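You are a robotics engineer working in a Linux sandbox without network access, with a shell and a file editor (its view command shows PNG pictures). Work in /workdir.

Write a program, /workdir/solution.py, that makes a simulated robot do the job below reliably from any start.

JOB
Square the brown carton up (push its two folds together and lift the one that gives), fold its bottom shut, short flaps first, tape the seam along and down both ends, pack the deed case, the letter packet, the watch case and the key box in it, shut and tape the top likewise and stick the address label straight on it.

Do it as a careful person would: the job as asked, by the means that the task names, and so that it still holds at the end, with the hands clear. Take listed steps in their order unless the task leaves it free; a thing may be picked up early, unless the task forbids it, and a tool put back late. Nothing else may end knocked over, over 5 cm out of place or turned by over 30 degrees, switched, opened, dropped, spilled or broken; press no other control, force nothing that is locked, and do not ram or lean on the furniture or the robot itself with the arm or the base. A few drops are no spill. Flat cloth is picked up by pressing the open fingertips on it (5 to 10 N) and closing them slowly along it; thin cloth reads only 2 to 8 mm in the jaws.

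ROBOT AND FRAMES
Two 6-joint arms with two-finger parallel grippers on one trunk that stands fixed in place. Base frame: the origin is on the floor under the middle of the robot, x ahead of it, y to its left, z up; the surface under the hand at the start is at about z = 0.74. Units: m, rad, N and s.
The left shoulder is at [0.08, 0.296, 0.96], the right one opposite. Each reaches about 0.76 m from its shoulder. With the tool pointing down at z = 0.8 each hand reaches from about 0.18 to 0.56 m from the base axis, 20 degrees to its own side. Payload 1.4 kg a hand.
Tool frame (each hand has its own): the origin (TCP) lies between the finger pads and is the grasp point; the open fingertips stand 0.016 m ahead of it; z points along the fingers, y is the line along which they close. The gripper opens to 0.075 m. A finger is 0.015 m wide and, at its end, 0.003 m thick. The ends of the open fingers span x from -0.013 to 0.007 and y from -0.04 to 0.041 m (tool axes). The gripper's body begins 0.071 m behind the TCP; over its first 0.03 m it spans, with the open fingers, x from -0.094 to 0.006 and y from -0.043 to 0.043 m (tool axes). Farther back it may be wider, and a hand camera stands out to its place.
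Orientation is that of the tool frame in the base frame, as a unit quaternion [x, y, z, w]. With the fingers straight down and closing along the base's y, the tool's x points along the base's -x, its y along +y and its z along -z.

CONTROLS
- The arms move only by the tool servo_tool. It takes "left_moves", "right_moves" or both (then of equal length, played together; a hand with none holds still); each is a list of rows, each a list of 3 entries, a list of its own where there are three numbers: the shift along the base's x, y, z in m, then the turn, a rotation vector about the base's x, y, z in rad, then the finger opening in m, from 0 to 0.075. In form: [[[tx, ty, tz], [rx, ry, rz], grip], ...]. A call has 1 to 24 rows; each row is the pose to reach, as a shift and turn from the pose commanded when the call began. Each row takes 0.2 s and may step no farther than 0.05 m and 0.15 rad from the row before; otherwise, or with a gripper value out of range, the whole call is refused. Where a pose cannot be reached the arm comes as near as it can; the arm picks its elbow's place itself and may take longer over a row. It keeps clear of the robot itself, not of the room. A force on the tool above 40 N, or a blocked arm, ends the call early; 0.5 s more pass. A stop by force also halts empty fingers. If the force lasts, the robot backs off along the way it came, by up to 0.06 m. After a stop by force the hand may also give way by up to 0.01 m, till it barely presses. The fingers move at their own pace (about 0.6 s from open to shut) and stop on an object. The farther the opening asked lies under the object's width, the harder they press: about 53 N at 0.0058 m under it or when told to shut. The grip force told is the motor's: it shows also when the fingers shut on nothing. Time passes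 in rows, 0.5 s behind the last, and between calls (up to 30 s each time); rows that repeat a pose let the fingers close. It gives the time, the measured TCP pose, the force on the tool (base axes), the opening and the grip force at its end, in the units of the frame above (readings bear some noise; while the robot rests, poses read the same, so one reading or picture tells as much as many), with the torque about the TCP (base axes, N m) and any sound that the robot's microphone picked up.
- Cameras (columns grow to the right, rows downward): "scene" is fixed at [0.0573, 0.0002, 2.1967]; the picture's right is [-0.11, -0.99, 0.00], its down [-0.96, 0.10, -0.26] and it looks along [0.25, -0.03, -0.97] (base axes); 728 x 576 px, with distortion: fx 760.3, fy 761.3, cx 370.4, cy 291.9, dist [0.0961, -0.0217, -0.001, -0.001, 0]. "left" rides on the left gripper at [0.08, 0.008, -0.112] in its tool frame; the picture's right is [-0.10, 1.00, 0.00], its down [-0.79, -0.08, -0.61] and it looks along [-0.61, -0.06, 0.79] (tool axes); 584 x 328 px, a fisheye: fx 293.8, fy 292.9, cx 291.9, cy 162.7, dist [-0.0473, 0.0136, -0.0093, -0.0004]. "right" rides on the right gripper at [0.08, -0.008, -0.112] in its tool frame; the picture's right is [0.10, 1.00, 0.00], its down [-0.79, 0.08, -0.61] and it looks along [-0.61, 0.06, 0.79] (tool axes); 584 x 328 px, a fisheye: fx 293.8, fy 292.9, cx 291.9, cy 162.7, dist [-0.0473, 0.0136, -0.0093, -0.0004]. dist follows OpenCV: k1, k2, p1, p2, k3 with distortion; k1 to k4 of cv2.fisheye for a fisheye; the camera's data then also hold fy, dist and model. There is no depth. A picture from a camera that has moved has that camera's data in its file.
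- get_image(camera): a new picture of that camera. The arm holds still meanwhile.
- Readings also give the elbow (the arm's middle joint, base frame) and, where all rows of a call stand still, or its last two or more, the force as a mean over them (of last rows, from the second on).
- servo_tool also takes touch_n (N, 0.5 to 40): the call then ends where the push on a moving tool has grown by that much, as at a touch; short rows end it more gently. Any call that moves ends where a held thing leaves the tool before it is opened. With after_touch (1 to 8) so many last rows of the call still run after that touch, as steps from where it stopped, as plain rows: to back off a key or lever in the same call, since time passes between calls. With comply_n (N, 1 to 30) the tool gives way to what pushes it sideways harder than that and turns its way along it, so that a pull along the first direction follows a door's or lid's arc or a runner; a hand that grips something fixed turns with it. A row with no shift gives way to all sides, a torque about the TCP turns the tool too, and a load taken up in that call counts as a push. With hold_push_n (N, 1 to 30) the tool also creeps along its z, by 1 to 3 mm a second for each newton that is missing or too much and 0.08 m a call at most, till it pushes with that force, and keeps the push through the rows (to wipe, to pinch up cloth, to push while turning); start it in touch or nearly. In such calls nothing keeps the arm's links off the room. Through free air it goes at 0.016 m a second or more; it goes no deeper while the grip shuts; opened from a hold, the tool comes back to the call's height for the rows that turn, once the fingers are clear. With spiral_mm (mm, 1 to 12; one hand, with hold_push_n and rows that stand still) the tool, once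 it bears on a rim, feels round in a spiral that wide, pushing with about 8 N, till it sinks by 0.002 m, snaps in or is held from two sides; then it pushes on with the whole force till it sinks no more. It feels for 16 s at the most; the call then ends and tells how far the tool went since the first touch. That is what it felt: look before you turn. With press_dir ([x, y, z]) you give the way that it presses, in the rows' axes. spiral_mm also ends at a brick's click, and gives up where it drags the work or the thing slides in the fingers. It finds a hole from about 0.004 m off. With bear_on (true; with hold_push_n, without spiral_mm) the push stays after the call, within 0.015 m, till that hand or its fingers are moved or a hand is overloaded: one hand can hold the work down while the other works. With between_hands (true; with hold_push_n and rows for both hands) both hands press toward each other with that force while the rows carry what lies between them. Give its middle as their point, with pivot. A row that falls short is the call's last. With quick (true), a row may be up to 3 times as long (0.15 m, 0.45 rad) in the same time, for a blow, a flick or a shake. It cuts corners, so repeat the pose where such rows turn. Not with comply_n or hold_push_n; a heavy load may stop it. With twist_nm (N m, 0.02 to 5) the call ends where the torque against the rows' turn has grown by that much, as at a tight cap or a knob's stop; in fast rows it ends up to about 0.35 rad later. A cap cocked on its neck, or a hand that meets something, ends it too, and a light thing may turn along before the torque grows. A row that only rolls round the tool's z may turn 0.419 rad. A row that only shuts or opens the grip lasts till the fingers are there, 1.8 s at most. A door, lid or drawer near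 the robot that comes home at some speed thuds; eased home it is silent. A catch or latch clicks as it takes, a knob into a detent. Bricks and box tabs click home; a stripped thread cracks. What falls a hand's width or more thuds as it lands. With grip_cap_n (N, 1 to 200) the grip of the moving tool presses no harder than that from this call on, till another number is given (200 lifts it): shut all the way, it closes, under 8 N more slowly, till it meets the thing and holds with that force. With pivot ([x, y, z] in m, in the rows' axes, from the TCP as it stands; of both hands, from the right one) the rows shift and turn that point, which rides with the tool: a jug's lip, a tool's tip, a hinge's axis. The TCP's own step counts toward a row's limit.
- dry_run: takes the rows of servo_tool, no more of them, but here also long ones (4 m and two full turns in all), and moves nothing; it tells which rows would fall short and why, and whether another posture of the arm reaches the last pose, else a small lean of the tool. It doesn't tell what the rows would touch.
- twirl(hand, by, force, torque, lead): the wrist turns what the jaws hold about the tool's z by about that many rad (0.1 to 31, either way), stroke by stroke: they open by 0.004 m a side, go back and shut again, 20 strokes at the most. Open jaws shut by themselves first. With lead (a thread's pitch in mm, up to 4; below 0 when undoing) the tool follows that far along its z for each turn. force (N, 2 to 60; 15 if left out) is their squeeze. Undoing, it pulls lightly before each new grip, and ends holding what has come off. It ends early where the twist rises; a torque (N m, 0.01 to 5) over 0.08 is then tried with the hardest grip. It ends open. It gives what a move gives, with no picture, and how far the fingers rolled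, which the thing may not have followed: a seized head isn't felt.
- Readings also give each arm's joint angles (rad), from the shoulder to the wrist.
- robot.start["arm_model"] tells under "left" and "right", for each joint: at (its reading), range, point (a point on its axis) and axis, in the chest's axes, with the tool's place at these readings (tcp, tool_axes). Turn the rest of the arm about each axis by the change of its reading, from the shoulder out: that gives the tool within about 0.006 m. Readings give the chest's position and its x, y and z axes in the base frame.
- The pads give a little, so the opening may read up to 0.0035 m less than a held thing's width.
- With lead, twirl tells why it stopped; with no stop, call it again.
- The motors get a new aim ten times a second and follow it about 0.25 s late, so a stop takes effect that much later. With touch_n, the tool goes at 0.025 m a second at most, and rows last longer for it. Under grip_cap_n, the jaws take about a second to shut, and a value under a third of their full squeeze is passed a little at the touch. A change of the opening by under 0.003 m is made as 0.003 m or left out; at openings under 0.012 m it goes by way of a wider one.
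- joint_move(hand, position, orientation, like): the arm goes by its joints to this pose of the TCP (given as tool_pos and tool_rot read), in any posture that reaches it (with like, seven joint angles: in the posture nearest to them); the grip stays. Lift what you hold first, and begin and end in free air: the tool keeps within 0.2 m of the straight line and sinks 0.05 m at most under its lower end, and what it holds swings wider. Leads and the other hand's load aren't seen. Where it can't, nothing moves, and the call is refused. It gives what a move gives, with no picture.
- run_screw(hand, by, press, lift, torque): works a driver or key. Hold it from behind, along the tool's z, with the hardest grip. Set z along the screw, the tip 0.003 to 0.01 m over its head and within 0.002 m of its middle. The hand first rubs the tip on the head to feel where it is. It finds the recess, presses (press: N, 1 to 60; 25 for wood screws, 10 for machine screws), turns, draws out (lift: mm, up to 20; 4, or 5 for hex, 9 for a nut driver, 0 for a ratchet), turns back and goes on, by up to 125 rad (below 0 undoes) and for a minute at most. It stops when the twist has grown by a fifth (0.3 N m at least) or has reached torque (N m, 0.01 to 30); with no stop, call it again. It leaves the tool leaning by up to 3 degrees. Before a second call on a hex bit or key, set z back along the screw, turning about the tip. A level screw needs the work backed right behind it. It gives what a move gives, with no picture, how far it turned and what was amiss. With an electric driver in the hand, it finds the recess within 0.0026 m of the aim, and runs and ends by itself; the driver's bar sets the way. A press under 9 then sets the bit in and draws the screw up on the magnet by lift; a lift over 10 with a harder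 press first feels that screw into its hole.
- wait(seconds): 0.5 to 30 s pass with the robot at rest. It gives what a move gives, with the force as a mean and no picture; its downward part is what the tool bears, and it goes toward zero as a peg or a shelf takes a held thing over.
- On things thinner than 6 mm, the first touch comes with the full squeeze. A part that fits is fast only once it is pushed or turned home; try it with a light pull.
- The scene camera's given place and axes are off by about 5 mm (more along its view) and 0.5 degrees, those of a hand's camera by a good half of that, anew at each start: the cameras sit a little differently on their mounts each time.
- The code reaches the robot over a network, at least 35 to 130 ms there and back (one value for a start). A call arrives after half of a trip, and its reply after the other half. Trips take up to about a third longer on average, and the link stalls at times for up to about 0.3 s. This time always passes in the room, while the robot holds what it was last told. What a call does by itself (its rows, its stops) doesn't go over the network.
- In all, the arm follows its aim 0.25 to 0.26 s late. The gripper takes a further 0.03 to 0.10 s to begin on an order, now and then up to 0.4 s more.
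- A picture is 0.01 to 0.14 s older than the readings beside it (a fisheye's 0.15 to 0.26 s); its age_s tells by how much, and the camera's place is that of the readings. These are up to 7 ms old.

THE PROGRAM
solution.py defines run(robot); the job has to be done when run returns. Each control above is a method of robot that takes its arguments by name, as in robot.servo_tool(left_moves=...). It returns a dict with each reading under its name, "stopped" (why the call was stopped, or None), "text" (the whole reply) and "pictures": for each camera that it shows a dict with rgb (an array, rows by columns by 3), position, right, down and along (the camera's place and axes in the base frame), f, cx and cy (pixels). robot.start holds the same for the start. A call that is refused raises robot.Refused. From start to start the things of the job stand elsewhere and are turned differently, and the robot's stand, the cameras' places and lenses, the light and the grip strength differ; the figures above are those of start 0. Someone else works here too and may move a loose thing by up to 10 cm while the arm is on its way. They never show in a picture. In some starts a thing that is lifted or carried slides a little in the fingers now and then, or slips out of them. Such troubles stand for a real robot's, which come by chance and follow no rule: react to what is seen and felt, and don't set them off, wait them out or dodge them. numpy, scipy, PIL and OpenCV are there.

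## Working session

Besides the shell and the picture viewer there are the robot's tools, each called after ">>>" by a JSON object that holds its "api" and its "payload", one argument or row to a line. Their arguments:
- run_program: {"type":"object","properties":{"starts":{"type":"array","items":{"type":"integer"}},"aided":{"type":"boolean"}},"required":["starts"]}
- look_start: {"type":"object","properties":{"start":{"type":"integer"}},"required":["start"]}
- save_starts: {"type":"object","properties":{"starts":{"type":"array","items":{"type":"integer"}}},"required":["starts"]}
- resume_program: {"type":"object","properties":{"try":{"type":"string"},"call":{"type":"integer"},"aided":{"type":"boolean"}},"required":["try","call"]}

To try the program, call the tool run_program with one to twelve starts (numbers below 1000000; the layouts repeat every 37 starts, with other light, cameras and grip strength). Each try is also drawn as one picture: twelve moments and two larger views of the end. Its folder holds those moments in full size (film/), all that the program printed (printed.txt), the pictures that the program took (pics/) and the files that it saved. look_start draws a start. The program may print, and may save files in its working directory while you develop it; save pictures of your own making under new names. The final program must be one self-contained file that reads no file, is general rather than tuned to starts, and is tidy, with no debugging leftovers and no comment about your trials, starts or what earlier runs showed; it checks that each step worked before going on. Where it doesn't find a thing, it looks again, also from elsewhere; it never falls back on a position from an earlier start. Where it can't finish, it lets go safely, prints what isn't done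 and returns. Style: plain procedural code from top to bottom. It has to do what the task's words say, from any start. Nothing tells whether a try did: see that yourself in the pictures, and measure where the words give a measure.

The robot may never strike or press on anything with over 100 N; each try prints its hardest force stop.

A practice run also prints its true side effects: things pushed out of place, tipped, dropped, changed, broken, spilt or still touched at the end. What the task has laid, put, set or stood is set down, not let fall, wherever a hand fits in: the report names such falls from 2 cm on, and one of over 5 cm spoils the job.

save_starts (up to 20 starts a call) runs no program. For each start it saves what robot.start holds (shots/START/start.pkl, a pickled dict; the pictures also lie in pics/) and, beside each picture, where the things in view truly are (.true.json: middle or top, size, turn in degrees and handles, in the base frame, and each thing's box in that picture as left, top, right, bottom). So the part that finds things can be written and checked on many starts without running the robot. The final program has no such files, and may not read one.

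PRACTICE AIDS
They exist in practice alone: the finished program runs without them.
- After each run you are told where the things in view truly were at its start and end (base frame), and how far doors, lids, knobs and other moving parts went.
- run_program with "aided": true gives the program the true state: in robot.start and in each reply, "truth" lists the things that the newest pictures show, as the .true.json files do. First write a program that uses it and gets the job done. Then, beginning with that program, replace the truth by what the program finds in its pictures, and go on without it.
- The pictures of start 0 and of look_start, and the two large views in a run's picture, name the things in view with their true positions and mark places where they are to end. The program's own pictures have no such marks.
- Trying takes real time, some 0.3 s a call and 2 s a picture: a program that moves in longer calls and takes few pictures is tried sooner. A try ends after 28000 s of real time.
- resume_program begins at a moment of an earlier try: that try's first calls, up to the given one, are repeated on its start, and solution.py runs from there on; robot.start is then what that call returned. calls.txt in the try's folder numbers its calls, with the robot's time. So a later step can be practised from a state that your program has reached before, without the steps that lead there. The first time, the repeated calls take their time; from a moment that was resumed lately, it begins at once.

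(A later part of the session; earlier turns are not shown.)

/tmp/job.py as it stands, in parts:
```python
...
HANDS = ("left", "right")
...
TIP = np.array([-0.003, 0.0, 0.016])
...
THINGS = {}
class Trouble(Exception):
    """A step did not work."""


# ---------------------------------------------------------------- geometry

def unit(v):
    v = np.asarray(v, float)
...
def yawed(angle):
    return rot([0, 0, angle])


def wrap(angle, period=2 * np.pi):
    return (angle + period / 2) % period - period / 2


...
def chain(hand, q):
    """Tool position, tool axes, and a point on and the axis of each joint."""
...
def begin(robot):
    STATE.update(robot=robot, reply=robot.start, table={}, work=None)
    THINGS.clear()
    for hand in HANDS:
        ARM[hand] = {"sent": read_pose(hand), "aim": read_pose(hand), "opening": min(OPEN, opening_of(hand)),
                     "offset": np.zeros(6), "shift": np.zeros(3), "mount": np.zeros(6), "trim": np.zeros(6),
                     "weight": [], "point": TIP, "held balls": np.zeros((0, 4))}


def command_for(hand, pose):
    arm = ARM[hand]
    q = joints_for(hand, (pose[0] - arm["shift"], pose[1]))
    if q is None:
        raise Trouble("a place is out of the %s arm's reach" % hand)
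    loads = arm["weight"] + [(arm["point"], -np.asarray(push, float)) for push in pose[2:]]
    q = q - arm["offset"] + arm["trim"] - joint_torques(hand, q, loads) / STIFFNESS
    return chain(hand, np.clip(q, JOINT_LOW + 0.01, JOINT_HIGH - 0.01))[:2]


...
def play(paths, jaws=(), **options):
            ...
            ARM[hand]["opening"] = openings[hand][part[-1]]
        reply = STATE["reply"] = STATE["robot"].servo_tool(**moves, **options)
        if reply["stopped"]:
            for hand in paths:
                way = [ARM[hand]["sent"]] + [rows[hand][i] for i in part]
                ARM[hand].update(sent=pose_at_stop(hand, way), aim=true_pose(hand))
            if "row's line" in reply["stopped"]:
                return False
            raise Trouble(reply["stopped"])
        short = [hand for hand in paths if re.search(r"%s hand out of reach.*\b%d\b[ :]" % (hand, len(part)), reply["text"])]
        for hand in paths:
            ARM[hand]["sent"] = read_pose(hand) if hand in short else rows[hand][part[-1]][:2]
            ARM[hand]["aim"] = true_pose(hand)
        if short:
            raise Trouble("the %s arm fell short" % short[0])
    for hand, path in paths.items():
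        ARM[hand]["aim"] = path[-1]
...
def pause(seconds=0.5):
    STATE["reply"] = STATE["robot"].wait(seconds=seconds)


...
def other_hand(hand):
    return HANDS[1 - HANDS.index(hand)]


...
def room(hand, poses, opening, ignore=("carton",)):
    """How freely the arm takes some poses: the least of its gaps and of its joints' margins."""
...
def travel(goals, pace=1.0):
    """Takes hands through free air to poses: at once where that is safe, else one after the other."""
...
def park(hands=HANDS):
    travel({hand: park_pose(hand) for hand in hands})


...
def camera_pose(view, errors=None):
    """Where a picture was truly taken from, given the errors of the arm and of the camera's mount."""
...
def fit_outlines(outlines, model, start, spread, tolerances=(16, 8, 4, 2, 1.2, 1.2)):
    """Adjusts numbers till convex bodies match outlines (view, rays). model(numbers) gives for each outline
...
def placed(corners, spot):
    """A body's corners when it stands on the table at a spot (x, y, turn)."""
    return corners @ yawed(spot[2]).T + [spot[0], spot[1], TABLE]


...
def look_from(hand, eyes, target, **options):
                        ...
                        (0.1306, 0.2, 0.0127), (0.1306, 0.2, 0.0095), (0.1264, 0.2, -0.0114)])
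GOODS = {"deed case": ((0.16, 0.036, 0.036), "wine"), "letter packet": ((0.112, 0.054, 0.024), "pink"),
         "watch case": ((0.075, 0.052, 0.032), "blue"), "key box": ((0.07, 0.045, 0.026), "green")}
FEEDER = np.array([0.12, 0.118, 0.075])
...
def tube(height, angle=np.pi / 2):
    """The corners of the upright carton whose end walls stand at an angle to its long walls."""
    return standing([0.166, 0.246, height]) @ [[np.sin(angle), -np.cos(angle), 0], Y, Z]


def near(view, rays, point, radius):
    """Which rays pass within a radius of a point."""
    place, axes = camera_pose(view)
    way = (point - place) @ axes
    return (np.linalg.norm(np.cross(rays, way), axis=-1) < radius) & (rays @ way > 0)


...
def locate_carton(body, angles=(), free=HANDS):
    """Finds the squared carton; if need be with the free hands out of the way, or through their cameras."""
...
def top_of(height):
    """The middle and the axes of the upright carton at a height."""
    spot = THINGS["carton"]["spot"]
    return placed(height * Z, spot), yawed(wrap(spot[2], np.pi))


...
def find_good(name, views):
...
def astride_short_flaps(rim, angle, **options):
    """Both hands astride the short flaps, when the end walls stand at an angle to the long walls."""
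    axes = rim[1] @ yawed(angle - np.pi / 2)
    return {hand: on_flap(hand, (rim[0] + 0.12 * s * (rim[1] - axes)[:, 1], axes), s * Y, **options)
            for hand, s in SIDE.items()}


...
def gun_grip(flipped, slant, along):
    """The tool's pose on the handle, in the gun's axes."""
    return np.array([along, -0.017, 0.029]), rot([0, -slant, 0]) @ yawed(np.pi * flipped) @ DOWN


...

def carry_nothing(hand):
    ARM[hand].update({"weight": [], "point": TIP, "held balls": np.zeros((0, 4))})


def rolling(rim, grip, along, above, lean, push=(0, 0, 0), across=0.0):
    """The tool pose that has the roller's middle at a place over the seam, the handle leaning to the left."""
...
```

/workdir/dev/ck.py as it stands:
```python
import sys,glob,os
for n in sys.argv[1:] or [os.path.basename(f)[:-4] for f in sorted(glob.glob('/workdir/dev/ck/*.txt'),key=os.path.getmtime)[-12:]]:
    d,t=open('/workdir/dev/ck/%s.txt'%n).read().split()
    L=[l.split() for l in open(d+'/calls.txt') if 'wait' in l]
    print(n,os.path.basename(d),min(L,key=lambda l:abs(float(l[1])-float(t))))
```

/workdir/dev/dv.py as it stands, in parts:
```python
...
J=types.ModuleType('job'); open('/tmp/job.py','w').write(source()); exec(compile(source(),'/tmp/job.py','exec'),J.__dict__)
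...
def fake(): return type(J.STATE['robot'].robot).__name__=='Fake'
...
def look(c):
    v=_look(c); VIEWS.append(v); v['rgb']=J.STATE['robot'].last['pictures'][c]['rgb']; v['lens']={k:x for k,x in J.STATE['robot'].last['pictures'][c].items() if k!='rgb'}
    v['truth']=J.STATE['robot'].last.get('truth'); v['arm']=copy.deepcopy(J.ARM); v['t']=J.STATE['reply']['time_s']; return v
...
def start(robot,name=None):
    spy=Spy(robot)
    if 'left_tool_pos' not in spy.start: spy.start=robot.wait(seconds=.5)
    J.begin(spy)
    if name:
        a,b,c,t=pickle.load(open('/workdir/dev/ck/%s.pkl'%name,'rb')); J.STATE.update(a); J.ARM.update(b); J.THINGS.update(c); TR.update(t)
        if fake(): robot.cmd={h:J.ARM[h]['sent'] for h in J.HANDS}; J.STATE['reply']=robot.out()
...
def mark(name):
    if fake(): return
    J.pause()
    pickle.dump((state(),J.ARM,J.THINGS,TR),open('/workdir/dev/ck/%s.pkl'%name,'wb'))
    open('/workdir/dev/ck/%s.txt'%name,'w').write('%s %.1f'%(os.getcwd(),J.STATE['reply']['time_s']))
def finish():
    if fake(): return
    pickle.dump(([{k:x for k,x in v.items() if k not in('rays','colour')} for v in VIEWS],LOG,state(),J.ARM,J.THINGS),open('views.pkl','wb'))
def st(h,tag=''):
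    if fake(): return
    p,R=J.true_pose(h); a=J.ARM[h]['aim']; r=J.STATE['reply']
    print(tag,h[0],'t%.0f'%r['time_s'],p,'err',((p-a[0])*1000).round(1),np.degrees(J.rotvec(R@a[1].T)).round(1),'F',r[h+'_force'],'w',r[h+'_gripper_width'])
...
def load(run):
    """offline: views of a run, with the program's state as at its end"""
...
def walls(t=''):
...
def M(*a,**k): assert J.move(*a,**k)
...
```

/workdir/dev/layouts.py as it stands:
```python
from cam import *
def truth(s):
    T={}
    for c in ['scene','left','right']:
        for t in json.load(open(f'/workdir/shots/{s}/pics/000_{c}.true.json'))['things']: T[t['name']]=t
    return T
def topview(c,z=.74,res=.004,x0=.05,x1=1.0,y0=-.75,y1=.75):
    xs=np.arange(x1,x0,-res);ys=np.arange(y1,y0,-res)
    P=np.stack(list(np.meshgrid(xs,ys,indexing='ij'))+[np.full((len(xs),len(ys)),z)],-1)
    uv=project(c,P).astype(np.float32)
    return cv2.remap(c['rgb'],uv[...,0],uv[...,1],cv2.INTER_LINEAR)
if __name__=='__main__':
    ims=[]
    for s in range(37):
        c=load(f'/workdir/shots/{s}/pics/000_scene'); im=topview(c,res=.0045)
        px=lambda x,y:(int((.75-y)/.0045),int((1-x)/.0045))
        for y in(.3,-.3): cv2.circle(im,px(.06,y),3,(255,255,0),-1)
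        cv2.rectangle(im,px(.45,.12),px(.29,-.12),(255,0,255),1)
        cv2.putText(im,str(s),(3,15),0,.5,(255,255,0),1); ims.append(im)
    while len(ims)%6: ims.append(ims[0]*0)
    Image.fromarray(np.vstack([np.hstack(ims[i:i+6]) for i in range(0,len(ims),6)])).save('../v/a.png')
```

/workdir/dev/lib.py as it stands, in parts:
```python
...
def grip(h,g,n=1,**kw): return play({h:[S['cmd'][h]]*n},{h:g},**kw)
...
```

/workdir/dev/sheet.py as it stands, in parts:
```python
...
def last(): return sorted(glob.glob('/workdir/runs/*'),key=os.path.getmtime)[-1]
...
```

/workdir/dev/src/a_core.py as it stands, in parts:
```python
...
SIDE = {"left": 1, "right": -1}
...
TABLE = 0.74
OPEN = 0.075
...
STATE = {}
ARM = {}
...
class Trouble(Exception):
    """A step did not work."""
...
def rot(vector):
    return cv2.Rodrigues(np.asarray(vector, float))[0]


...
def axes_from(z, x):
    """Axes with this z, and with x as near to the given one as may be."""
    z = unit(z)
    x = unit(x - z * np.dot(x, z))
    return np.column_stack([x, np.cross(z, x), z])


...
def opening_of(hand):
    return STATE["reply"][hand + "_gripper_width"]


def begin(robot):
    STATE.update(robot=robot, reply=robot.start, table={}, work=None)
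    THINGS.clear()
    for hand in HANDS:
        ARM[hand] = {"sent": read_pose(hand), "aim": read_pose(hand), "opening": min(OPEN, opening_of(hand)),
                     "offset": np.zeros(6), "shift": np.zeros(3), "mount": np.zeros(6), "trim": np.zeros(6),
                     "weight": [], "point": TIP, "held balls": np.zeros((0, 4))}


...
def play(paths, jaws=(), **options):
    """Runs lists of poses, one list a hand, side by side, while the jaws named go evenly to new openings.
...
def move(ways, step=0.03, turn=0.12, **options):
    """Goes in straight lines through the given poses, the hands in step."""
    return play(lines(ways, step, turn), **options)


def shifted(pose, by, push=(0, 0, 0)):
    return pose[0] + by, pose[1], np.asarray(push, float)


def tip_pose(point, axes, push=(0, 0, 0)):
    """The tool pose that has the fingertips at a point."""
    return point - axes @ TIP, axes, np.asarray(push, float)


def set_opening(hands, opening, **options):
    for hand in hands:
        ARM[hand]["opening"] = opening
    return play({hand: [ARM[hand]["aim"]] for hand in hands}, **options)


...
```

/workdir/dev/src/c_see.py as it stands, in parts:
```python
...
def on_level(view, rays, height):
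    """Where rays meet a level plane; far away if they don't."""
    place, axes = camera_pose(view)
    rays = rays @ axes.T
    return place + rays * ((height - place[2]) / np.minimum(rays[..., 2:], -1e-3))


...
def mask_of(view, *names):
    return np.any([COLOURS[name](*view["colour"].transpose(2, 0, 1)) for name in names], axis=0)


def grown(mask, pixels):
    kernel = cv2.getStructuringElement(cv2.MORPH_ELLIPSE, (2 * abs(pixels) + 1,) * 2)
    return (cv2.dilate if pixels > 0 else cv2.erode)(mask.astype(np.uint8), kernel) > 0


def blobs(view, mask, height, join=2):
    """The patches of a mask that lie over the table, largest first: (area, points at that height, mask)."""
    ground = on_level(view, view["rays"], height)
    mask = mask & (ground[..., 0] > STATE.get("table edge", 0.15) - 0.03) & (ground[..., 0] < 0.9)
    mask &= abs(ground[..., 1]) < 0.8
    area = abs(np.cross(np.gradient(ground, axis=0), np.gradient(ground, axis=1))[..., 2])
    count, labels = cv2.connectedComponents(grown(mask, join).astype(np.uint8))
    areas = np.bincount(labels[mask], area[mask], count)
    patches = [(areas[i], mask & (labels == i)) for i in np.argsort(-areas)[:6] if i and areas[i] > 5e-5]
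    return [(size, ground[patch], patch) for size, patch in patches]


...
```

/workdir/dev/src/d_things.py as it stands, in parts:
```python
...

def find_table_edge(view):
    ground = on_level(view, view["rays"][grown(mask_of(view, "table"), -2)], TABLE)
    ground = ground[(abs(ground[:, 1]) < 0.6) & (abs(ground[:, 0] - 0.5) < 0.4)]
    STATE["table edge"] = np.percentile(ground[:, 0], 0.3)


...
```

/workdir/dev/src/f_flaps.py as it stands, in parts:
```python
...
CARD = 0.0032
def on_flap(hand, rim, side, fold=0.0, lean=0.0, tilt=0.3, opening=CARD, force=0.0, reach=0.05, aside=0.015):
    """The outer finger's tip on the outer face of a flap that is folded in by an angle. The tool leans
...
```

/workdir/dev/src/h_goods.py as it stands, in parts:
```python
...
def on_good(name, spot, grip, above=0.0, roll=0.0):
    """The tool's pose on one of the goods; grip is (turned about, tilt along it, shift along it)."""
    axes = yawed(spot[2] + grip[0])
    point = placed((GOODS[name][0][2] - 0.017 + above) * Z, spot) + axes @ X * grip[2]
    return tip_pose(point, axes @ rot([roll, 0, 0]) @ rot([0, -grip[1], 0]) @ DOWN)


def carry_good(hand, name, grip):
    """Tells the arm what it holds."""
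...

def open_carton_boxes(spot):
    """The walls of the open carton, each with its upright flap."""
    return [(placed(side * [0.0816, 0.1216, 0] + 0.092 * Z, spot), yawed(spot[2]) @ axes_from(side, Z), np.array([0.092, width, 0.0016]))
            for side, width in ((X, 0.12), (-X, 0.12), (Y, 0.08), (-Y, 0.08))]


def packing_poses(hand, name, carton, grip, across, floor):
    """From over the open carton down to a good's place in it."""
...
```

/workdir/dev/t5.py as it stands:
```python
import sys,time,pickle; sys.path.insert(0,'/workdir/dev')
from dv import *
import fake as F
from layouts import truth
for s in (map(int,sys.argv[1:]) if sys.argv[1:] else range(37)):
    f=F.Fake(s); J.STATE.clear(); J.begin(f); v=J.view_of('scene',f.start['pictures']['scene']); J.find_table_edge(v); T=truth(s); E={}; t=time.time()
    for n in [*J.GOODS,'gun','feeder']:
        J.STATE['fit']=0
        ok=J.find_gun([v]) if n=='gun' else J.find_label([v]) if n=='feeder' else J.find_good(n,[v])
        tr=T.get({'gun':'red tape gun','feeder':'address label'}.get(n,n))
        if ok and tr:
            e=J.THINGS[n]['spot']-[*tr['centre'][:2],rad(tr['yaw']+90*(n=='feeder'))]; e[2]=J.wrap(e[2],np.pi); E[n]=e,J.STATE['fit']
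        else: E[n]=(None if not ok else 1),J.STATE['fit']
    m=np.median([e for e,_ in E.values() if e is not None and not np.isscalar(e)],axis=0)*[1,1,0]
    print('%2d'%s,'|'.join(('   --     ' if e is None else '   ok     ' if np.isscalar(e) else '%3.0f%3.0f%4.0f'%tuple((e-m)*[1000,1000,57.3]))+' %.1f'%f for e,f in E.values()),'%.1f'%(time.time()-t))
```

```bash
cd /workdir; python - <<'E'
import re
def sub(f,a,b):
    s=open(f).read(); assert s.count(a)==1,(f,a,s.count(a)); open(f,'w').write(s.replace(a,b))
sub('dev/src/c_see.py','''    mask = mask & (ground[..., 0] > STATE.get("table edge", 0.15) - 0.03) & (ground[..., 0] < 0.9)
    mask &= abs(ground[..., 1]) < 0.8
''','''    mask = mask & (within_table(ground) > -0.01)
''')
sub('dev/src/c_see.py','''def blobs(view''','''def within_table(points):
    """How far points lie inside the table's edges."""
    low, high = STATE["table edges"]
    return np.minimum(points[..., :2] - low, high - points[..., :2]).min(-1)


def blobs(view''')
sub('dev/src/d_things.py','''def find_table_edge(view):
    ground = on_level(view, view["rays"][grown(mask_of(view, "table"), -2)], TABLE)
    ground = ground[(abs(ground[:, 1]) < 0.6) & (abs(ground[:, 0] - 0.5) < 0.4)]
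    STATE["table edge"] = np.percentile(ground[:, 0], 0.3)
''','''def find_table(view):
    ground = on_level(view, view["rays"][grown(mask_of(view, "table"), -3)], TABLE)
    STATE["table edges"] = np.percentile(ground[within_table(ground) > 0, :2], [0.2, 99.8], axis=0) + [[-0.008], [0.008]]
''')
sub('dev/src/a_core.py','STATE.update(robot=robot, reply=robot.start, table={}, work=None)','STATE.update({"robot": robot, "reply": robot.start, "table": {}, "table edges": np.array([[0.15, -0.85], [1.1, 0.85]])})')
E
cat > dev/ed.py <<'E'
def sub(f,a,b):
    import glob
    f=glob.glob('/workdir/dev/src/%s*'%f)[0] if len(f)==1 else f
    s=open(f).read(); assert s.count(a)==1,(f,a,s.count(a)); open(f,'w').write(s.replace(a,b))
def fun(f,name,new):
    """replaces a top-level function"""
    import glob,re
    f=glob.glob('/workdir/dev/src/%s*'%f)[0] if len(f)==1 else f
    s=open(f).read(); m=re.search(r'^def %s\(.*?(?=^\S|\Z)'%name,s+'',re.S|re.M); assert m,name
    m=re.compile(r'^def %s\(.*\n(?:(?:[ \t].*)?\n)*'%name,re.M).search(s); old=m.group(0); tail=old[len(old.rstrip('\n')):]
    open(f,'w').write(s.replace(old,(new.strip('\n')+tail) if new else ''))
E
sed -i 's/find_table_edge/find_table/' dev/t5.py
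cat >> dev/src/f_flaps.py <<'E'


def on_far_flap(rim, fold, reach, aside, tilt=1.3, force=0.0):
    """The right jaws round the far long flap, from its end, bearing down on the short flap beside it."""
    return shifted(on_flap("right", rim, X, fold, -fold, tilt, CARD, 0, reach, aside), 0, -force * Z)


def against_long_flap(hand, rim, fold, force=0.0, gap=0.0, aside=0.02, lean=0.1, opening=0.0):
    """A fingertip's side on a long flap: the left hand's on the near one, the right hand's on the far one."""
    side = -SIDE[hand] * X
    pose = on_flap(hand, rim, side, fold, lean, 1.0, -opening, force, 0.059, aside)
    return shifted(pose, rim[1] @ side * (gap + 0.005 * np.cos(fold)), pose[2])


def astride_seam(rim, along, push, above=0.0, near=-0.025, opening=0.05, lean=0.0):
    """The left fingertips on the shut flaps, one on either side of the seam."""
    leaning = rot([0, -lean, 0])
    return tip_pose(rim[0] + rim[1] @ ([near, along, above + 0.002] + leaning @ X * opening / 2),
                    rim[1] @ leaning @ axes_from(-Z * 0.54 - Y * 0.84, Y), rim[1] @ push)


def braced(hand, poses):
    """One hand's poses, while the other hand stays and pushes back as hard."""
    other = other_hand(hand)
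    stay = shifted(ARM[other]["aim"], 0, *ARM[other]["aim"][2:])
    return {hand: poses, other: [shifted(stay, 0, stay[2] * Z - pose[2] * [1, 1, 0]) for pose in poses]}


def fold_short_flap(hand, rim, end, aside):
    """Bends the pinched flap in, lets go of it and pushes it on with the outer finger."""
    side = SIDE[hand] * Y
    play({hand: [on_flap(hand, rim, side, fold, -fold) for fold in np.linspace(0, 0.3, 4)]})
    play(braced(hand, [on_flap(hand, rim, side, 0.3 + 0.45 * t, 0.3 * t - 0.3, 0.3 - 0.2 * t, 0.014 + 0.026 * t, 5, 0.05 + 0.015 * t)
                       for t in np.linspace(0, 1, 8)]), {hand: 0.04})
    play(braced(hand, [on_flap(hand, rim, side, fold, np.interp(fold, [0.75, 1.57, 2], [0, 0.2, 0]), 0.1, 0.04, 4.5,
                               np.interp(fold, [1.5, 2.3], [0.065, 0.045]), np.interp(fold, [0.75, 1.6], [0.015, aside]))
                       for fold in np.arange(0.75, end + 0.01, 0.1)]))


def fold_short_flaps(rim):
    """The right flap is creased far enough to stay down; the far long flap then comes over both and traps them."""
    fold_short_flap("right", rim, 2.35, 0.015)
    play(braced("right", [on_flap("right", rim, -Y, fold, 0.2, 0.1, 0.04, 0, 0.06) for fold in np.linspace(2.35, 0.5, 8)]))
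    move({"right": [on_flap("right", rim, -Y, 0, 0.3, 0.3, 0.04, reach=0.1),
                    shifted(on_flap("right", rim, -Y, 0, 0.5, 0.3, 0.04, reach=0.08), -0.08 * Y)]})
    travel({"right": on_far_flap(rim, 0, 0.055, 0.145, 1.15)})
    move({"right": [on_far_flap(rim, 0, 0.05, 0.065), on_far_flap(rim, 0, 0.01, 0.065, force=3)]}, 0.012)
    pinch(["right"])
    fold_short_flap("left", rim, 1.65, 0.05)
    play({"right": [on_far_flap(rim, fold, 0.01, 0.065, force=3) for fold in np.linspace(0, 0.75, 9)]})
    move({"left": [on_flap("left", rim, Y, 1.2, 0.3, 0.1, 0.04, 0, 0.065, 0.05),
                   shifted(on_flap("left", rim, Y, 0, 0.5, 0.2, 0.04, reach=0.07, aside=0.04), 0.08 * Y)]})


def fold_long_flaps(rim):
    """Ends with the left hand holding both down."""
    set_opening(["left"], 0)
    travel({"left": against_long_flap("left", rim, 0, gap=0.04)})
    move({"left": [against_long_flap("left", rim, 0)]}, 0.01)
    play(braced("left", [against_long_flap("left", rim, 1.57 * t, 7, lean=0.1 + 0.2 * t, opening=OPEN * t)
                         for t in np.linspace(0, 1, 16)]), {"left": OPEN})
    play({"right": [on_far_flap(rim, fold, 0.02, 0.07) for fold in np.linspace(0.7, 0.25, 5)]}, {"right": 0.02})
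    move({"right": [on_far_flap(rim, 0.25, 0.05, 0.08, 1.2), on_far_flap(rim, 0.25, 0.055, 0.15, 1.15)]}, 0.015)
    move({"right": [against_long_flap("right", rim, 0, gap=0.02, aside=0.15)]}, jaws={"right": 0})
    move({"right": [against_long_flap("right", rim, 0, gap=0.02), against_long_flap("right", rim, 0.2)]}, 0.02)
    play(braced("right", [against_long_flap("right", rim, fold, 7) for fold in np.linspace(0.2, 1.57, 15)]))
    play({"left": [against_long_flap("left", rim, 1.57, 7, lean=0.3 - 0.4 * min(1, 2 * t), opening=OPEN - 0.055 * t)
                   for t in np.linspace(0, 1, 7)]}, {"left": 0.02})
    move({"left": [astride_seam(rim, 0.03, -7 * Z, 0.001, -0.038, 0.02, 0.3)]}, 0.01)
    play({"left": [astride_seam(rim, 0.04, -7 * Z, 0.001, 0.013 * t - 0.038, 0.02 + 0.03 * t, 0.3)
                   for t in np.linspace(0, 1, 6)]}, {"left": 0.05})
    move({"left": [astride_seam(rim, 0.04, -10 * Z)]}, 0.01, 0.06)
    move({"right": [shifted(ARM["right"]["aim"], by) for by in (0.01 * Z, 0.05 * Z - 0.08 * Y)],
          "left": [astride_seam(rim, 0.04, -13 * Z)]}, 0.01)
    move({"left": [astride_seam(rim, 0.1, -13 * Z)]}, 0.008)


def pinch(hands):
    set_opening(hands, 0)
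    if not all(0.0012 < opening_of(hand) < 0.008 for hand in hands):
        raise Trouble("a flap is not between the fingers")
E
python - <<'E'
import sys; sys.path.insert(0,'/workdir/dev')
from ed import *
fun('g','astride_seam','')
E
grep -h " w 0.00" runs/05[0-4]_start19/printed.txt | head; grep -n "gripper_width" runs/054_start19/calls.txt | head -3; head -5 runs/054_start19/calls.txt; cat runs/054_start19/printed.txt runs/056_start19/printed.txt runs/050_start19/printed.txt
```

```text
 r t175 [ 0.462 -0.097  0.927] err [-9.4 -2.5 -4.9] [ 1.2  9.1 -1. ] F [0.5, -11.8, 26.1] w 0.0043
1 4.2 s servo_tool
2 4.3 s get_image
3 7.5 s servo_tool
4 8.6 s wait
5 8.7 s get_image
held t165 [1.2, 0.8, 0.6] [-1.4, -0.9, 2.0] a [91.5] l[0.406, 0.114, 0.871] b[0.488, -0.005, 0.871] lb 1 rb 89 bb -1
left t172 [3.4, -1.0, 3.0] [-2.1, -0.5, 0.0] a [92.3] l[0.403, 0.115, 0.871] b[0.485, -0.004, 0.872] lb 97 rb 88 bb -1 ft 2
roll t175 [0.0, 0.3, 6.8] [0.5, -11.8, 26.1] a [92.3] l[0.406, 0.118, 0.875] b[0.48, -0.006, 0.873] lb 98 rb 93 bb 34 ft 7 bt -1
 r t175 [ 0.462 -0.097  0.927] err [-9.4 -2.5 -4.9] [ 1.2  9.1 -1. ] F [0.5, -11.8, 26.1] w 0.0043
off t178 [-0.2, -0.4, -0.3] [0.3, -6.1, 13.8] a [92.3] l[0.406, 0.119, 0.878] b[0.481, -0.004, 0.875] lb 94 rb 93 bb 36 ft 6
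near t188 [-0.2, -1.5, 10.2] [0.7, -2.7, 15.2] a [92.3] l[0.412, 0.12, 0.879] b[0.486, -0.003, 0.875] lb 90 rb 94 fb 90 bb 38 ft 2 bt 2
off t178 [0.6, 0.0, -1.1] [0.0, -6.8, 15.0] a [92.3] l[0.406, 0.119, 0.878] r[0.392, -0.124, 0.871] lb 94 rb 93 bb 36 ft 6
near t188 [-2.5, 4.4, 12.1] [2.1, -2.7, 13.2] a [92.3] l[0.418, 0.12, 0.879] r[0.399, -0.123, 0.871] lb 90 rb 94 fb 90 bb 39 bt 4
out t192 [-0.6, 0.3, 7.0] [-0.3, 0.4, -0.1] a [91.4] l[0.42, 0.118, 0.871] r[0.395, -0.125, 0.871] lb 90 rb 90 fb 90 bb 16 ft 1
far t199 [0.5, -0.1, 5.7] [1.2, -0.2, 12.3] a [90.5] l[0.419, 0.117, 0.871] r[0.393, -0.126, 0.871] lb 90 rb 90 fb 90 bb 90 ft 2
 r t199 [ 0.421 -0.042  0.936] err [1.4 4.  5. ] [ 1.8 -0.5  0.7] F [1.2, -0.2, 12.3] w 0.0
 l t199 [0.349 0.029 0.921] err [7.1 1.7 0.7] [ 0.6 -2.4  0.4] F [0.5, -0.1, 5.7] w 0.075
astride t208 [-0.5, 0.0, 11.3] [0.5, -0.4, 9.2] a [90.5] l[0.428, 0.116, 0.871] r[0.402, -0.127, 0.871] lb 90 rb 90 fb 90 bb 90 bt 6
alone t211 [-0.1, -0.3, 17.0] [-0.9, 0.0, -0.6] a [90.5] l[0.427, 0.116, 0.871] r[0.401, -0.127, 0.871] lb 90 rb 90 fb 90 bb 90 ft 2
 l t211 [0.399 0.043 0.933] err [-3.4 -1.9  1.5] [-0.8  1.1 -0. ] F [-0.1, -0.3, 17.0] w 0.0501
sq t143 [-1.6, 1.5, -0.8] [2.3, -0.6, 3.9] a [89.8] l[0.405, 0.113, 0.872] r[0.411, -0.13, 0.871] lb 1 rb 1
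.75 t147 [0.3, 5.7, -0.6] [-0.9, -6.7, -0.5] a [89.0] l[0.404, 0.124, 0.872] r[0.413, -0.12, 0.877] lb 5 rb 29
1.2 t150 [-1.5, 3.6, 2.4] [1.7, -1.5, 4.1] a [89.5] l[0.405, 0.125, 0.871] r[0.411, -0.118, 0.871] lb 4 rb 64
 r t150 [ 0.381 -0.063  0.959] err [ 1.5 -9.2 -3.1] [-2.6 -0.6  0.5] F [1.7, -1.5, 4.1] w 0.0406
2.35 t152 [-1.0, 0.8, -0.5] [1.5, 1.5, 4.1] a [90.3] l[0.404, 0.119, 0.872] r[0.409, -0.124, 0.871] lb 2 rb 141 ft 2
 r t152 [ 0.38  -0.082  0.903] err [ 0.8 -5.1 -1.2] [-1.3 -0.2  0. ] F [1.5, 1.5, 4.1] w 0.0402
back t155 [0.4, 0.1, 3.5] [0.9, 0.4, 0.1] a [87.5] l[0.406, 0.114, 0.871] r[0.422, -0.129, 0.872] lb 1 rb 79
```

```bash
cd /workdir; python - <<'E'
import sys; sys.path.insert(0,'/workdir/dev')
from ed import *
sub('a','''    """A step did not work."""
''','''    """A step did not work."""


class Slip(Trouble):
    """A thing has left the fingers."""
''')
sub('a','raise Trouble(reply["stopped"])','raise (Slip if "left the tool" in reply["stopped"] else Trouble)(reply["stopped"])')
sub('d','def find_table(view)','''def find(name, views):
    return find_good(name, views) if name in GOODS else {"gun": find_gun, "feeder": find_label}[name](views)


def locate(name, free=HANDS):
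    """Looks for a thing from above, then with the free hands out of the way, then through their cameras."""
    if find(name, [look("scene")]):
        return
    park(free)
    if find(name, [look("scene")]):
        return
    for hand in free:
        for x, y in ((0.4, 0.5), (0.65, 0.4), (0.65, 0.15), (0.35, 0.25)):
            target = np.array([x, y * SIDE[hand], TABLE])
            view = look_from(hand, [(back * x, target[1], 1.05) for back in (0.8, 0.65, 0.5)], target)
            if view and find(name, [view]):
                return
        park([hand])
    raise Trouble("the %s is not to be found" % name)


def still_there(hand, name):
    """Has a close look at a thing. Tells whether it lies about where it was noted, and notes it anew."""
    pause()
    before = THINGS[name]["spot"]
    if not find(name, [look(hand)]):
        return False
    spot = THINGS[name]["spot"]
    spot[2] = before[2] + wrap(spot[2] - before[2], 2 * np.pi if name == "gun" else np.pi)
    return np.linalg.norm((spot - before) * [1, 1, 0.1]) < 0.025


def find_table(view)''')
sub('g','''def carry_nothing(hand):
    ARM[hand].update({"weight": [], "point": TIP, "held balls": np.zeros((0, 4))})


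''','')
sub('a','def command_for(','''def carry_nothing(hand):
    ARM[hand].update({"weight": [], "point": TIP, "held balls": np.zeros((0, 4))})


def command_for(''')
sub('a','''"mount": np.zeros(6), "trim": np.zeros(6),
                     "weight": [], "point": TIP, "held balls": np.zeros((0, 4))}''','''"mount": np.zeros(6)}
        carry_nothing(hand)''')
sub('a',' + arm["trim"]','')
fun('h','open_carton_boxes','')
E
cat >> dev/src/h_goods.py <<'E'


def picking_poses(name, spot, grip):
    """From where the hand's camera sees one of the goods whole, down to the grip."""
    place, axes, _ = pose = on_good(name, spot, grip)
    return [shifted(pose, axes @ [0.04, 0, -0.08] + 0.03 * Z), shifted(pose, 0.04 * Z), pose]


def take_good(hand, name, grip):
    """Picks one of the goods up. Tells whether it was there to be had."""
    width = GOODS[name][0][1]
    set_opening([hand], OPEN)
    travel({hand: picking_poses(name, THINGS[name]["spot"], grip)[0]})
    if not still_there(hand, name):
        return False
    poses = picking_poses(name, THINGS[name]["spot"], grip)
    move({hand: poses[1:]}, 0.02)
    set_opening([hand], 0, grip_cap_n=20)
    held = abs(opening_of(hand) - width) < 0.005
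    if held:
        del THINGS[name]
        carry_good(hand, name, grip)
    else:
        set_opening([hand], OPEN, grip_cap_n=200)
    move({hand: [shifted(poses[2], 0.07 * Z)]}, 0.02)
    return held


def put_good(hand, name, poses):
    """Takes one of the goods down through some poses, lets go and comes back up."""
    travel({hand: poses[0]}, 0.7)
    move({hand: poses[:-1]}, 0.015)
    move({hand: poses[-1:]}, 0.008)
    set_opening([hand], GOODS[name][0][1] + 0.01, grip_cap_n=200)
    carry_nothing(hand)
    move({hand: poses[::-1]}, 0.015)
E
python - <<'E'
import pickle,glob,numpy as np
for f in glob.glob('/workdir/dev/ck/*19.pkl')+['/workdir/dev/ck/cal443.pkl']:
    d=pickle.load(open(f,'rb')); d[0]['table edges']=np.array([[.227,-.614],[.925,.684]]); pickle.dump(d,open(f,'wb'))
E
cat >> dev/dv.py <<'E'

_find=J.find
def find(name,views):
    if fake(): return True
    r=_find(name,views); t={t['name']:t for t in J.STATE['robot'].last.get('truth') or []}.get({'gun':'red tape gun','feeder':'address label'}.get(name,name))
    s=J.THINGS[name]['spot'] if r else None
    print('  find',name,views[0]['camera'],s,'%.2f'%J.STATE['fit'] if r else '','err',r and t and (((s[:2]-t['centre'][:2])*1000).round(),round(deg(J.wrap(s[2]-rad(t['yaw']),np.pi/2)))))
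    return r
J.find=find
_op=J.opening_of
def opening_of(h):
    if not fake(): return _op(h)
    f=sys._getframe(1)
    return f.f_locals.get('width',.003) if J.ARM.get(h) and J.ARM[h]['opening']==0 else _op(h)
J.opening_of=opening_of
E
cat > solution.py <<'E'
import sys; sys.path.insert(0,'/workdir/dev')
from dv import *
import itertools
def run(robot):
    start(robot,'open19')
    try:
        for n,h,across,floor,sh in (('deed case',R,.036,.008,.015),('letter packet',L,-.03,.008,0),('watch case',L,-.03,.032,0),('key box',L,.036,.044,0)):
            J.locate(n)
            c=J.THINGS['carton']['spot']; s=J.THINGS[n]['spot']; w=J.GOODS[n][0][1]
            def score(g): return min(J.room(h,J.picking_poses(n,s,g),.075,(n,)),J.room(h,J.packing_poses(h,n,c,g,across,floor),w))
            G=[(t,k,sh) for t in (0,np.pi) for k in (.2,)]; g=max(G,key=score); print(n,g,score(g))
            assert J.take_good(h,n,g)
            J.put_good(h,n,J.packing_poses(h,n,c,g,across,floor)); J.look(h); print([(t['centre'],t['yaw'],t['tilt']) for t in J.STATE['robot'].last['truth'] if t['name']==n])
            if h==R: J.park([R])
        J.park(); J.locate_carton(J.tube(.1836)); mark('packed19')
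        rim=J.top_of(.1036); T=J.together
        J.set_opening(J.HANDS,.05); J.travel(J.astride_short_flaps(rim,np.pi/2,reach=.1,tilt=.4)); M(T([J.astride_short_flaps(rim,np.pi/2)]),.015); J.pinch(J.HANDS); st(L); st(R); walls('pinch')
        J.fold_short_flaps(rim); walls('short'); mark('topshort19')
        J.fold_long_flaps(rim); walls('long'); J.locate_carton(J.tube(.1052),free=[R]); mark('topshut19')
    except (J.Trouble,AssertionError) as e: print(e); walls('end')
    finally: finish()
E
python dev/fake.py 19
```

```text
deed case (3.141592653589793, 0.2, 0.015) 0.0497878904181851
   WARN {('r', 'deed case'): (-0.017, 0, 1)} run:12 take_good:1210 set_opening:292
[([0.489, -0.445, 0.758], 113.0, 0)]
letter packet (0, 0.2, 0) 0.03235829859165046
   WARN {('l', 'letter packet'): (-0.017, 0, 1)} run:12 take_good:1210 set_opening:292
[([0.308, 0.481, 0.752], 110.0, 0)]
watch case (3.141592653589793, 0.2, 0) 0.055970383280598224
   WARN {('l', 'watch case'): (-0.017, 0, 1)} run:12 take_good:1210 set_opening:292
[([0.425, 0.538, 0.756], -101.0, 0)]
key box (0, 0.2, 0) 0.006233684785177232
   WARN {('l', 'key box'): (-0.017, 0, 1)} run:12 take_good:1210 set_opening:292
[([0.429, 0.348, 0.753], 77.0, 0)]
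time 186.80000000000004
```

>>> {"api": "resume_program", "payload": {
  "try": "070_start19",
  "call": 236,
  "aided": true
}}

```text
start 19: the program ran to its end; ended at 644 s after 104 calls; force stops 0; side effects: cp carton back top is still touched; cp carton front top is still touched; picture: runs/072_start19/film.png
truly, at the start (base frame, m): brown carton middle [0.45, 0.122, 0.742], turned -94.0 degrees; deed case middle [0.489, -0.445, 0.758], turned 113.0 degrees; brown carton inside top [0.405, 0.125, 0.823], turned -94.0 degrees; letter packet middle [0.308, 0.481, 0.752], turned 110.0 degrees; watch case middle [0.425, 0.538, 0.756], turned -101.0 degrees; key box middle [0.429, 0.348, 0.753], turned 77.0 degrees; address label middle [0.54, 0.38, 0.815], turned -90.0 degrees; brown carton back bottom flap middle [0.348, -0.031, 0.751], turned to 0.0 degrees (shut 90.0, open 0.0); brown carton front bottom flap middle [0.359, 0.128, 0.742], turned to 0.0 degrees (shut 90.0, open 0.0); brown carton back wall middle [0.439, -0.037, 0.751], turned to 178.0 degrees (shut 90.0, open 0.0); brown carton left bottom flap middle [0.365, 0.168, 0.748], turned to 0.0 degrees (shut 90.0, open 0.0); brown carton left wall middle [0.453, 0.162, 0.748], turned to 2.0 degrees (shut 90.0, open 0.0); label feeder middle [0.566, 0.38, 0.777], turned -90.0 degrees; brown carton back top flap middle [0.53, -0.043, 0.751], turned to 0.0 degrees (shut 90.0, open 0.0); brown carton left top flap middle [0.54, 0.157, 0.748], turned to 0.0 degrees (shut 90.0, open 0.0); brown carton front top flap middle [0.541, 0.116, 0.742], turned to 0.0 degrees (shut 90.0, open 0.0)
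truly, at the end (base frame, m): brown carton middle [0.331, 0.02, 0.792], turned 89.0 degrees; deed case middle [0.451, 0.038, 0.765], turned -90.0 degrees; brown carton inside top [0.413, 0.019, 0.748], turned 89.0 degrees; letter packet middle [0.381, -0.004, 0.758], turned -90.0 degrees; watch case middle [0.378, -0.004, 0.786], turned 90.0 degrees; key box middle [0.448, -0.007, 0.796], turned -90.0 degrees; address label middle [0.54, 0.38, 0.815], turned -90.0 degrees; brown carton right top flap middle [0.413, 0.1, 0.839], turned to 90.0 degrees (shut 90.0, open 0.0); brown carton right wall middle [0.414, 0.14, 0.792], turned to 90.1 degrees (shut 90.0, open 0.0); brown carton left top flap middle [0.412, -0.063, 0.839], turned to 90.0 degrees (shut 90.0, open 0.0); brown carton front top flap middle [0.371, 0.019, 0.843], turned to 90.3 degrees (shut 90.0, open 0.0); brown carton left wall middle [0.411, -0.103, 0.792], turned to 90.1 degrees (shut 90.0, open 0.0); brown carton right bottom flap middle [0.413, 0.1, 0.745], turned to 89.7 degrees (shut 90.0, open 0.0); brown carton back top flap middle [0.454, 0.018, 0.843], turned to 90.3 degrees (shut 90.0, open 0.0); brown carton front bottom flap middle [0.371, 0.019, 0.742], turned to 90.0 degrees (shut 90.0, open 0.0); brown carton back wall middle [0.494, 0.017, 0.792], turned to 89.9 degrees (shut 90.0, open 0.0)
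truly, parts that move: brown carton back bottom flap turns from 90 (shut) to 0 (open) degrees: 0 at the start, 0 to 90.2 on the way, 90 at the end; brown carton front bottom flap turns from 90 (shut) to 0 (open) degrees: 0 at the start, 0 to 90.2 on the way, 90 at the end; brown carton back wall turns from 90 (shut) to 0 (open) degrees: 178 at the start, 89.7 to 178 on the way, 89.9 at the end; brown carton left bottom flap turns from 90 (shut) to 0 (open) degrees: 0 at the start, 0 to 89.9 on the way, 89.7 at the end; brown carton left wall turns from 90 (shut) to 0 (open) degrees: 2 at the start, 2 to 90.3 on the way, 90.1 at the end; brown carton back top flap turns from 90 (shut) to 0 (open) degrees: 0 at the start, -1 to 90.3 on the way, 90.3 at the end; brown carton left top flap turns from 90 (shut) to 0 (open) degrees: 0 at the start, 0 to 111.3 on the way, 90 at the end; brown carton front top flap turns from 90 (shut) to 0 (open) degrees: 0 at the start, 0 to 90.3 on the way, 90.3 at the end
  find deed case scene [ 0.483 -0.447 -1.202] 0.80 err (array([-6., -2.]), -2)
deed case (0, 0.2, 0.015) 0.0497878904181851
  find deed case right [ 0.473 -0.454 -1.178] 0.94 err (array([-16.,  -9.]), 0)
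   WARN {('r', 'deed case'): (-0.017, 0, 1)} run:12 take_good:1210 set_opening:292
[([0.441, 0.03, 0.765], -88.0, 0)]
  find letter packet scene [ 0.303  0.477 -1.228] 0.91 err (array([-5., -4.]), 0)
letter packet (3.141592653589793, 0.2, 0) 0.03740263008377745
  find letter packet left [0.309 0.484 1.905] 0.62 err (array([1., 3.]), -1)
   WARN {('l', 'letter packet'): (-0.017, 0, 1)} run:12 take_good:1210 set_opening:292
[([0.375, -0.016, 0.759], -87.0, 3)]
  find watch case scene [0.42  0.534 1.374] 1.00 err (array([-5., -4.]), 0)
watch case (0, 0.2, 0) 0.055970383280598224
  find watch case left [0.428 0.54  1.359] 0.91 err (array([3., 2.]), -1)
   WARN {('l', 'watch case'): (-0.017, 0, 1)} run:12 take_good:1210 set_opening:292
[([0.373, -0.017, 0.787], 93.0, 3)]
  find key box scene [0.424 0.344 1.338] 0.99 err (array([-5., -4.]), 0)
key box (0, 0.2, 0) 0.01129947262125169
  find key box left [0.429 0.348 1.329] 0.80 err (array([-0., -0.]), -1)
   WARN {('l', 'key box'): (-0.017, 0, 1)} run:12 take_good:1210 set_opening:292
[([0.44, -0.015, 0.796], -88.0, 0)]
  carton t569 90 [0.399 0.009 0.037] 1.00 [  0.679   0.894   8.655 200.   ] true ([0.404, 0.01, 0.748], 92.0)
 l t578 [0.37  0.131 0.904] err [-1.1  1.1 -0.1] [ 0.3  0.  -0.1] F [-2.7, 0.9, -0.7] w 0.0025
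 r t578 [ 0.381 -0.117  0.904] err [ 0.6 -3.1 -0.3] [-0.9 -0.2 -0.3] F [-0.5, -1.6, 5.9] w 0.0025
pinch t578 [-2.7, 0.9, -0.7] [-0.5, -1.6, 5.9] a [90.3] l[0.409, -0.11, 0.792] r[0.4, 0.133, 0.792] lb 90 rb 90 lt 2
short t608 [-0.4, 0.0, -0.7] [-0.2, -5.4, 12.9] a [90.2] l[0.404, -0.102, 0.792] r[0.396, 0.142, 0.794] lb 90 fb 90 bb 90 lt 92 rt 86 bt 39
long t642 [0.6, -0.8, 15.9] [0.6, -0.4, 0.1] a [90.1] l[0.411, -0.103, 0.792] r[0.414, 0.14, 0.792] rb 90 fb 90 lt 90 rt 90 ft 90 bt 90
  carton t642 90 [ 0.407  0.018 -0.014] 0.99 [  0.509   0.833   6.979 200.   ] true ([0.413, 0.019, 0.748], 89.0) rb 90 fb 90 lt 90 rt 90 ft 90 bt 90
```

```bash
cd /workdir; python dev/ck.py packed19 topshut19; python dev/sheet.py 057 right 2 1.0
```

```text
packed19 072_start19 ['302', '570.3', 's', 'wait']
topshut19 072_start19 ['340', '643.7', 's', 'wait']
/workdir/runs/057_start19 4 (1168, 656)
```

View /workdir/v/a.png

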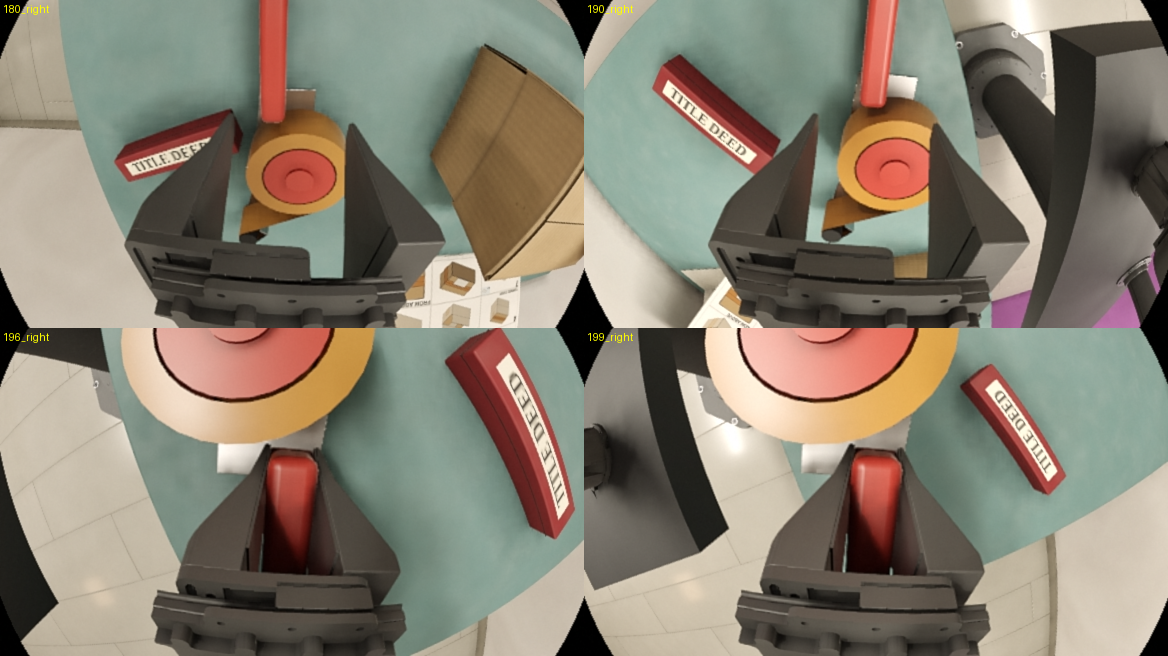

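```bash
cd /workdir; cat > dev/t6.py <<'E'
import sys; sys.path.insert(0,'/workdir/dev')
from dv import *
import cv2
from PIL import Image
V,_=load('057'); J.STATE['table edges']=np.array([[.227,-.614],[.925,.684]])
ims=[]
for k,v in enumerate([v for v in V if v['camera']=='right']):
    t=[t for t in v['truth'] if t['name']=='red tape gun']
    if k<3: s=np.array([*t[0]['centre'][:2],rad(t[0]['yaw'])]); p,A=J.placed(0*Z,s),J.yawed(s[2])
    tp,tA,_,_=J.chain(R,v['joints']+J.ARM[R]['offset']); tp=tp+J.ARM[R]['shift']
    if k>=2: g=J.gun_grip(1,.45,-.036); A=tA@g[1].T; p=tp-A@g[0]
    c=v['colour']; ring=(cv2.morphologyEx(c[...,2],cv2.MORPH_BLACKHAT,np.ones((7,7)))>.45)&(cv2.blur(c[...,0],(9,9))>.4)&J.near(v,v['rays'],p+A@[.033,.007,.057],.06)
    im=v['rgb'].copy(); im[ring]=[0,255,0]; ims.append(im)
    a=np.arange(36)*np.pi/18
    for fix in (0,1):
        def model(n): return [(J.camera_pose(v),p+np.column_stack([n[0]+n[3]*np.cos(a),n[1]+n[3]*np.sin(a),0*a+n[2]])@A.T)]
        n,m,d=J.fit_outlines([(v,v['rays'][ring])],model,[.033,.007,.057,.0385],[.02,.02,[1e-5,.02][fix],[.01,1e-5][fix]])
        print(k,n*1000,(abs(m[0])<2).mean().round(2),len(m[0]),d*1000)
Image.fromarray(np.vstack([np.hstack(ims[:2]),np.hstack(ims[2:])])).save('/workdir/v/a.png')
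E
python dev/t6.py; grep -h "red tape" runs/057_start19/printed.txt | cut -c1-330
```

```text
0 [38.72   1.863 57.    33.635] 0.76 68 [1.088 5.478 0.01  1.428]
0 [36.939 14.307 59.65  38.5  ] 0.65 68 [9.182 2.367 9.724 0.01 ]
1 [42.347 13.673 57.    33.527] 0.59 150 [0.86  3.492 0.01  0.642]
1 [42.08  -2.158 53.707 38.5  ] 0.45 150 [7.35  3.651 7.745 0.01 ]
2 [27.786 11.199 57.    34.536] 0.83 1202 [0.233 0.097 0.01  0.181]
2 [32.768 13.36  45.071 38.5  ] 0.82 1202 [0.09  0.136 0.607 0.01 ]
3 [27.555 10.733 57.    34.571] 0.8 1221 [0.236 0.098 0.01  0.183]
3 [32.481 12.87  45.156 38.5  ] 0.8 1221 [0.09  0.136 0.616 0.01 ]
a right {'name': 'red tape gun', 'centre': [0.452, -0.313, 0.769], 'size': [0.307, 0.125, 0.058], 'yaw': 4.0, 'tilt': 0, 'foot_top_z': [0.74, 0.798], 'handles': [[0.36, -0.338, 0.769]]}
b right {'name': 'red tape gun', 'centre': [0.318, -0.374, 0.769], 'size': [0.307, 0.125, 0.058], 'yaw': 65.0, 'tilt': 0, 'foot_top_z': [0.74, 0.798], 'handles': [[0.294, -0.466, 0.769]]}
c right {'name': 'red tape gun', 'centre': [0.322, -0.376, 0.77], 'size': [0.307, 0.125, 0.058], 'yaw': 66.0, 'tilt': 1, 'foot_top_z': [0.738, 0.802], 'handles': [[0.3, -0.468, 0.768]]}
d right {'name': 'red tape gun', 'centre': [0.322, -0.376, 0.919], 'size': [0.307, 0.125, 0.058], 'yaw': 65.0, 'tilt': 1, 'foot_top_z': [0.886, 0.952], 'handles': [[0.299, -0.469, 0.917]]}
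```

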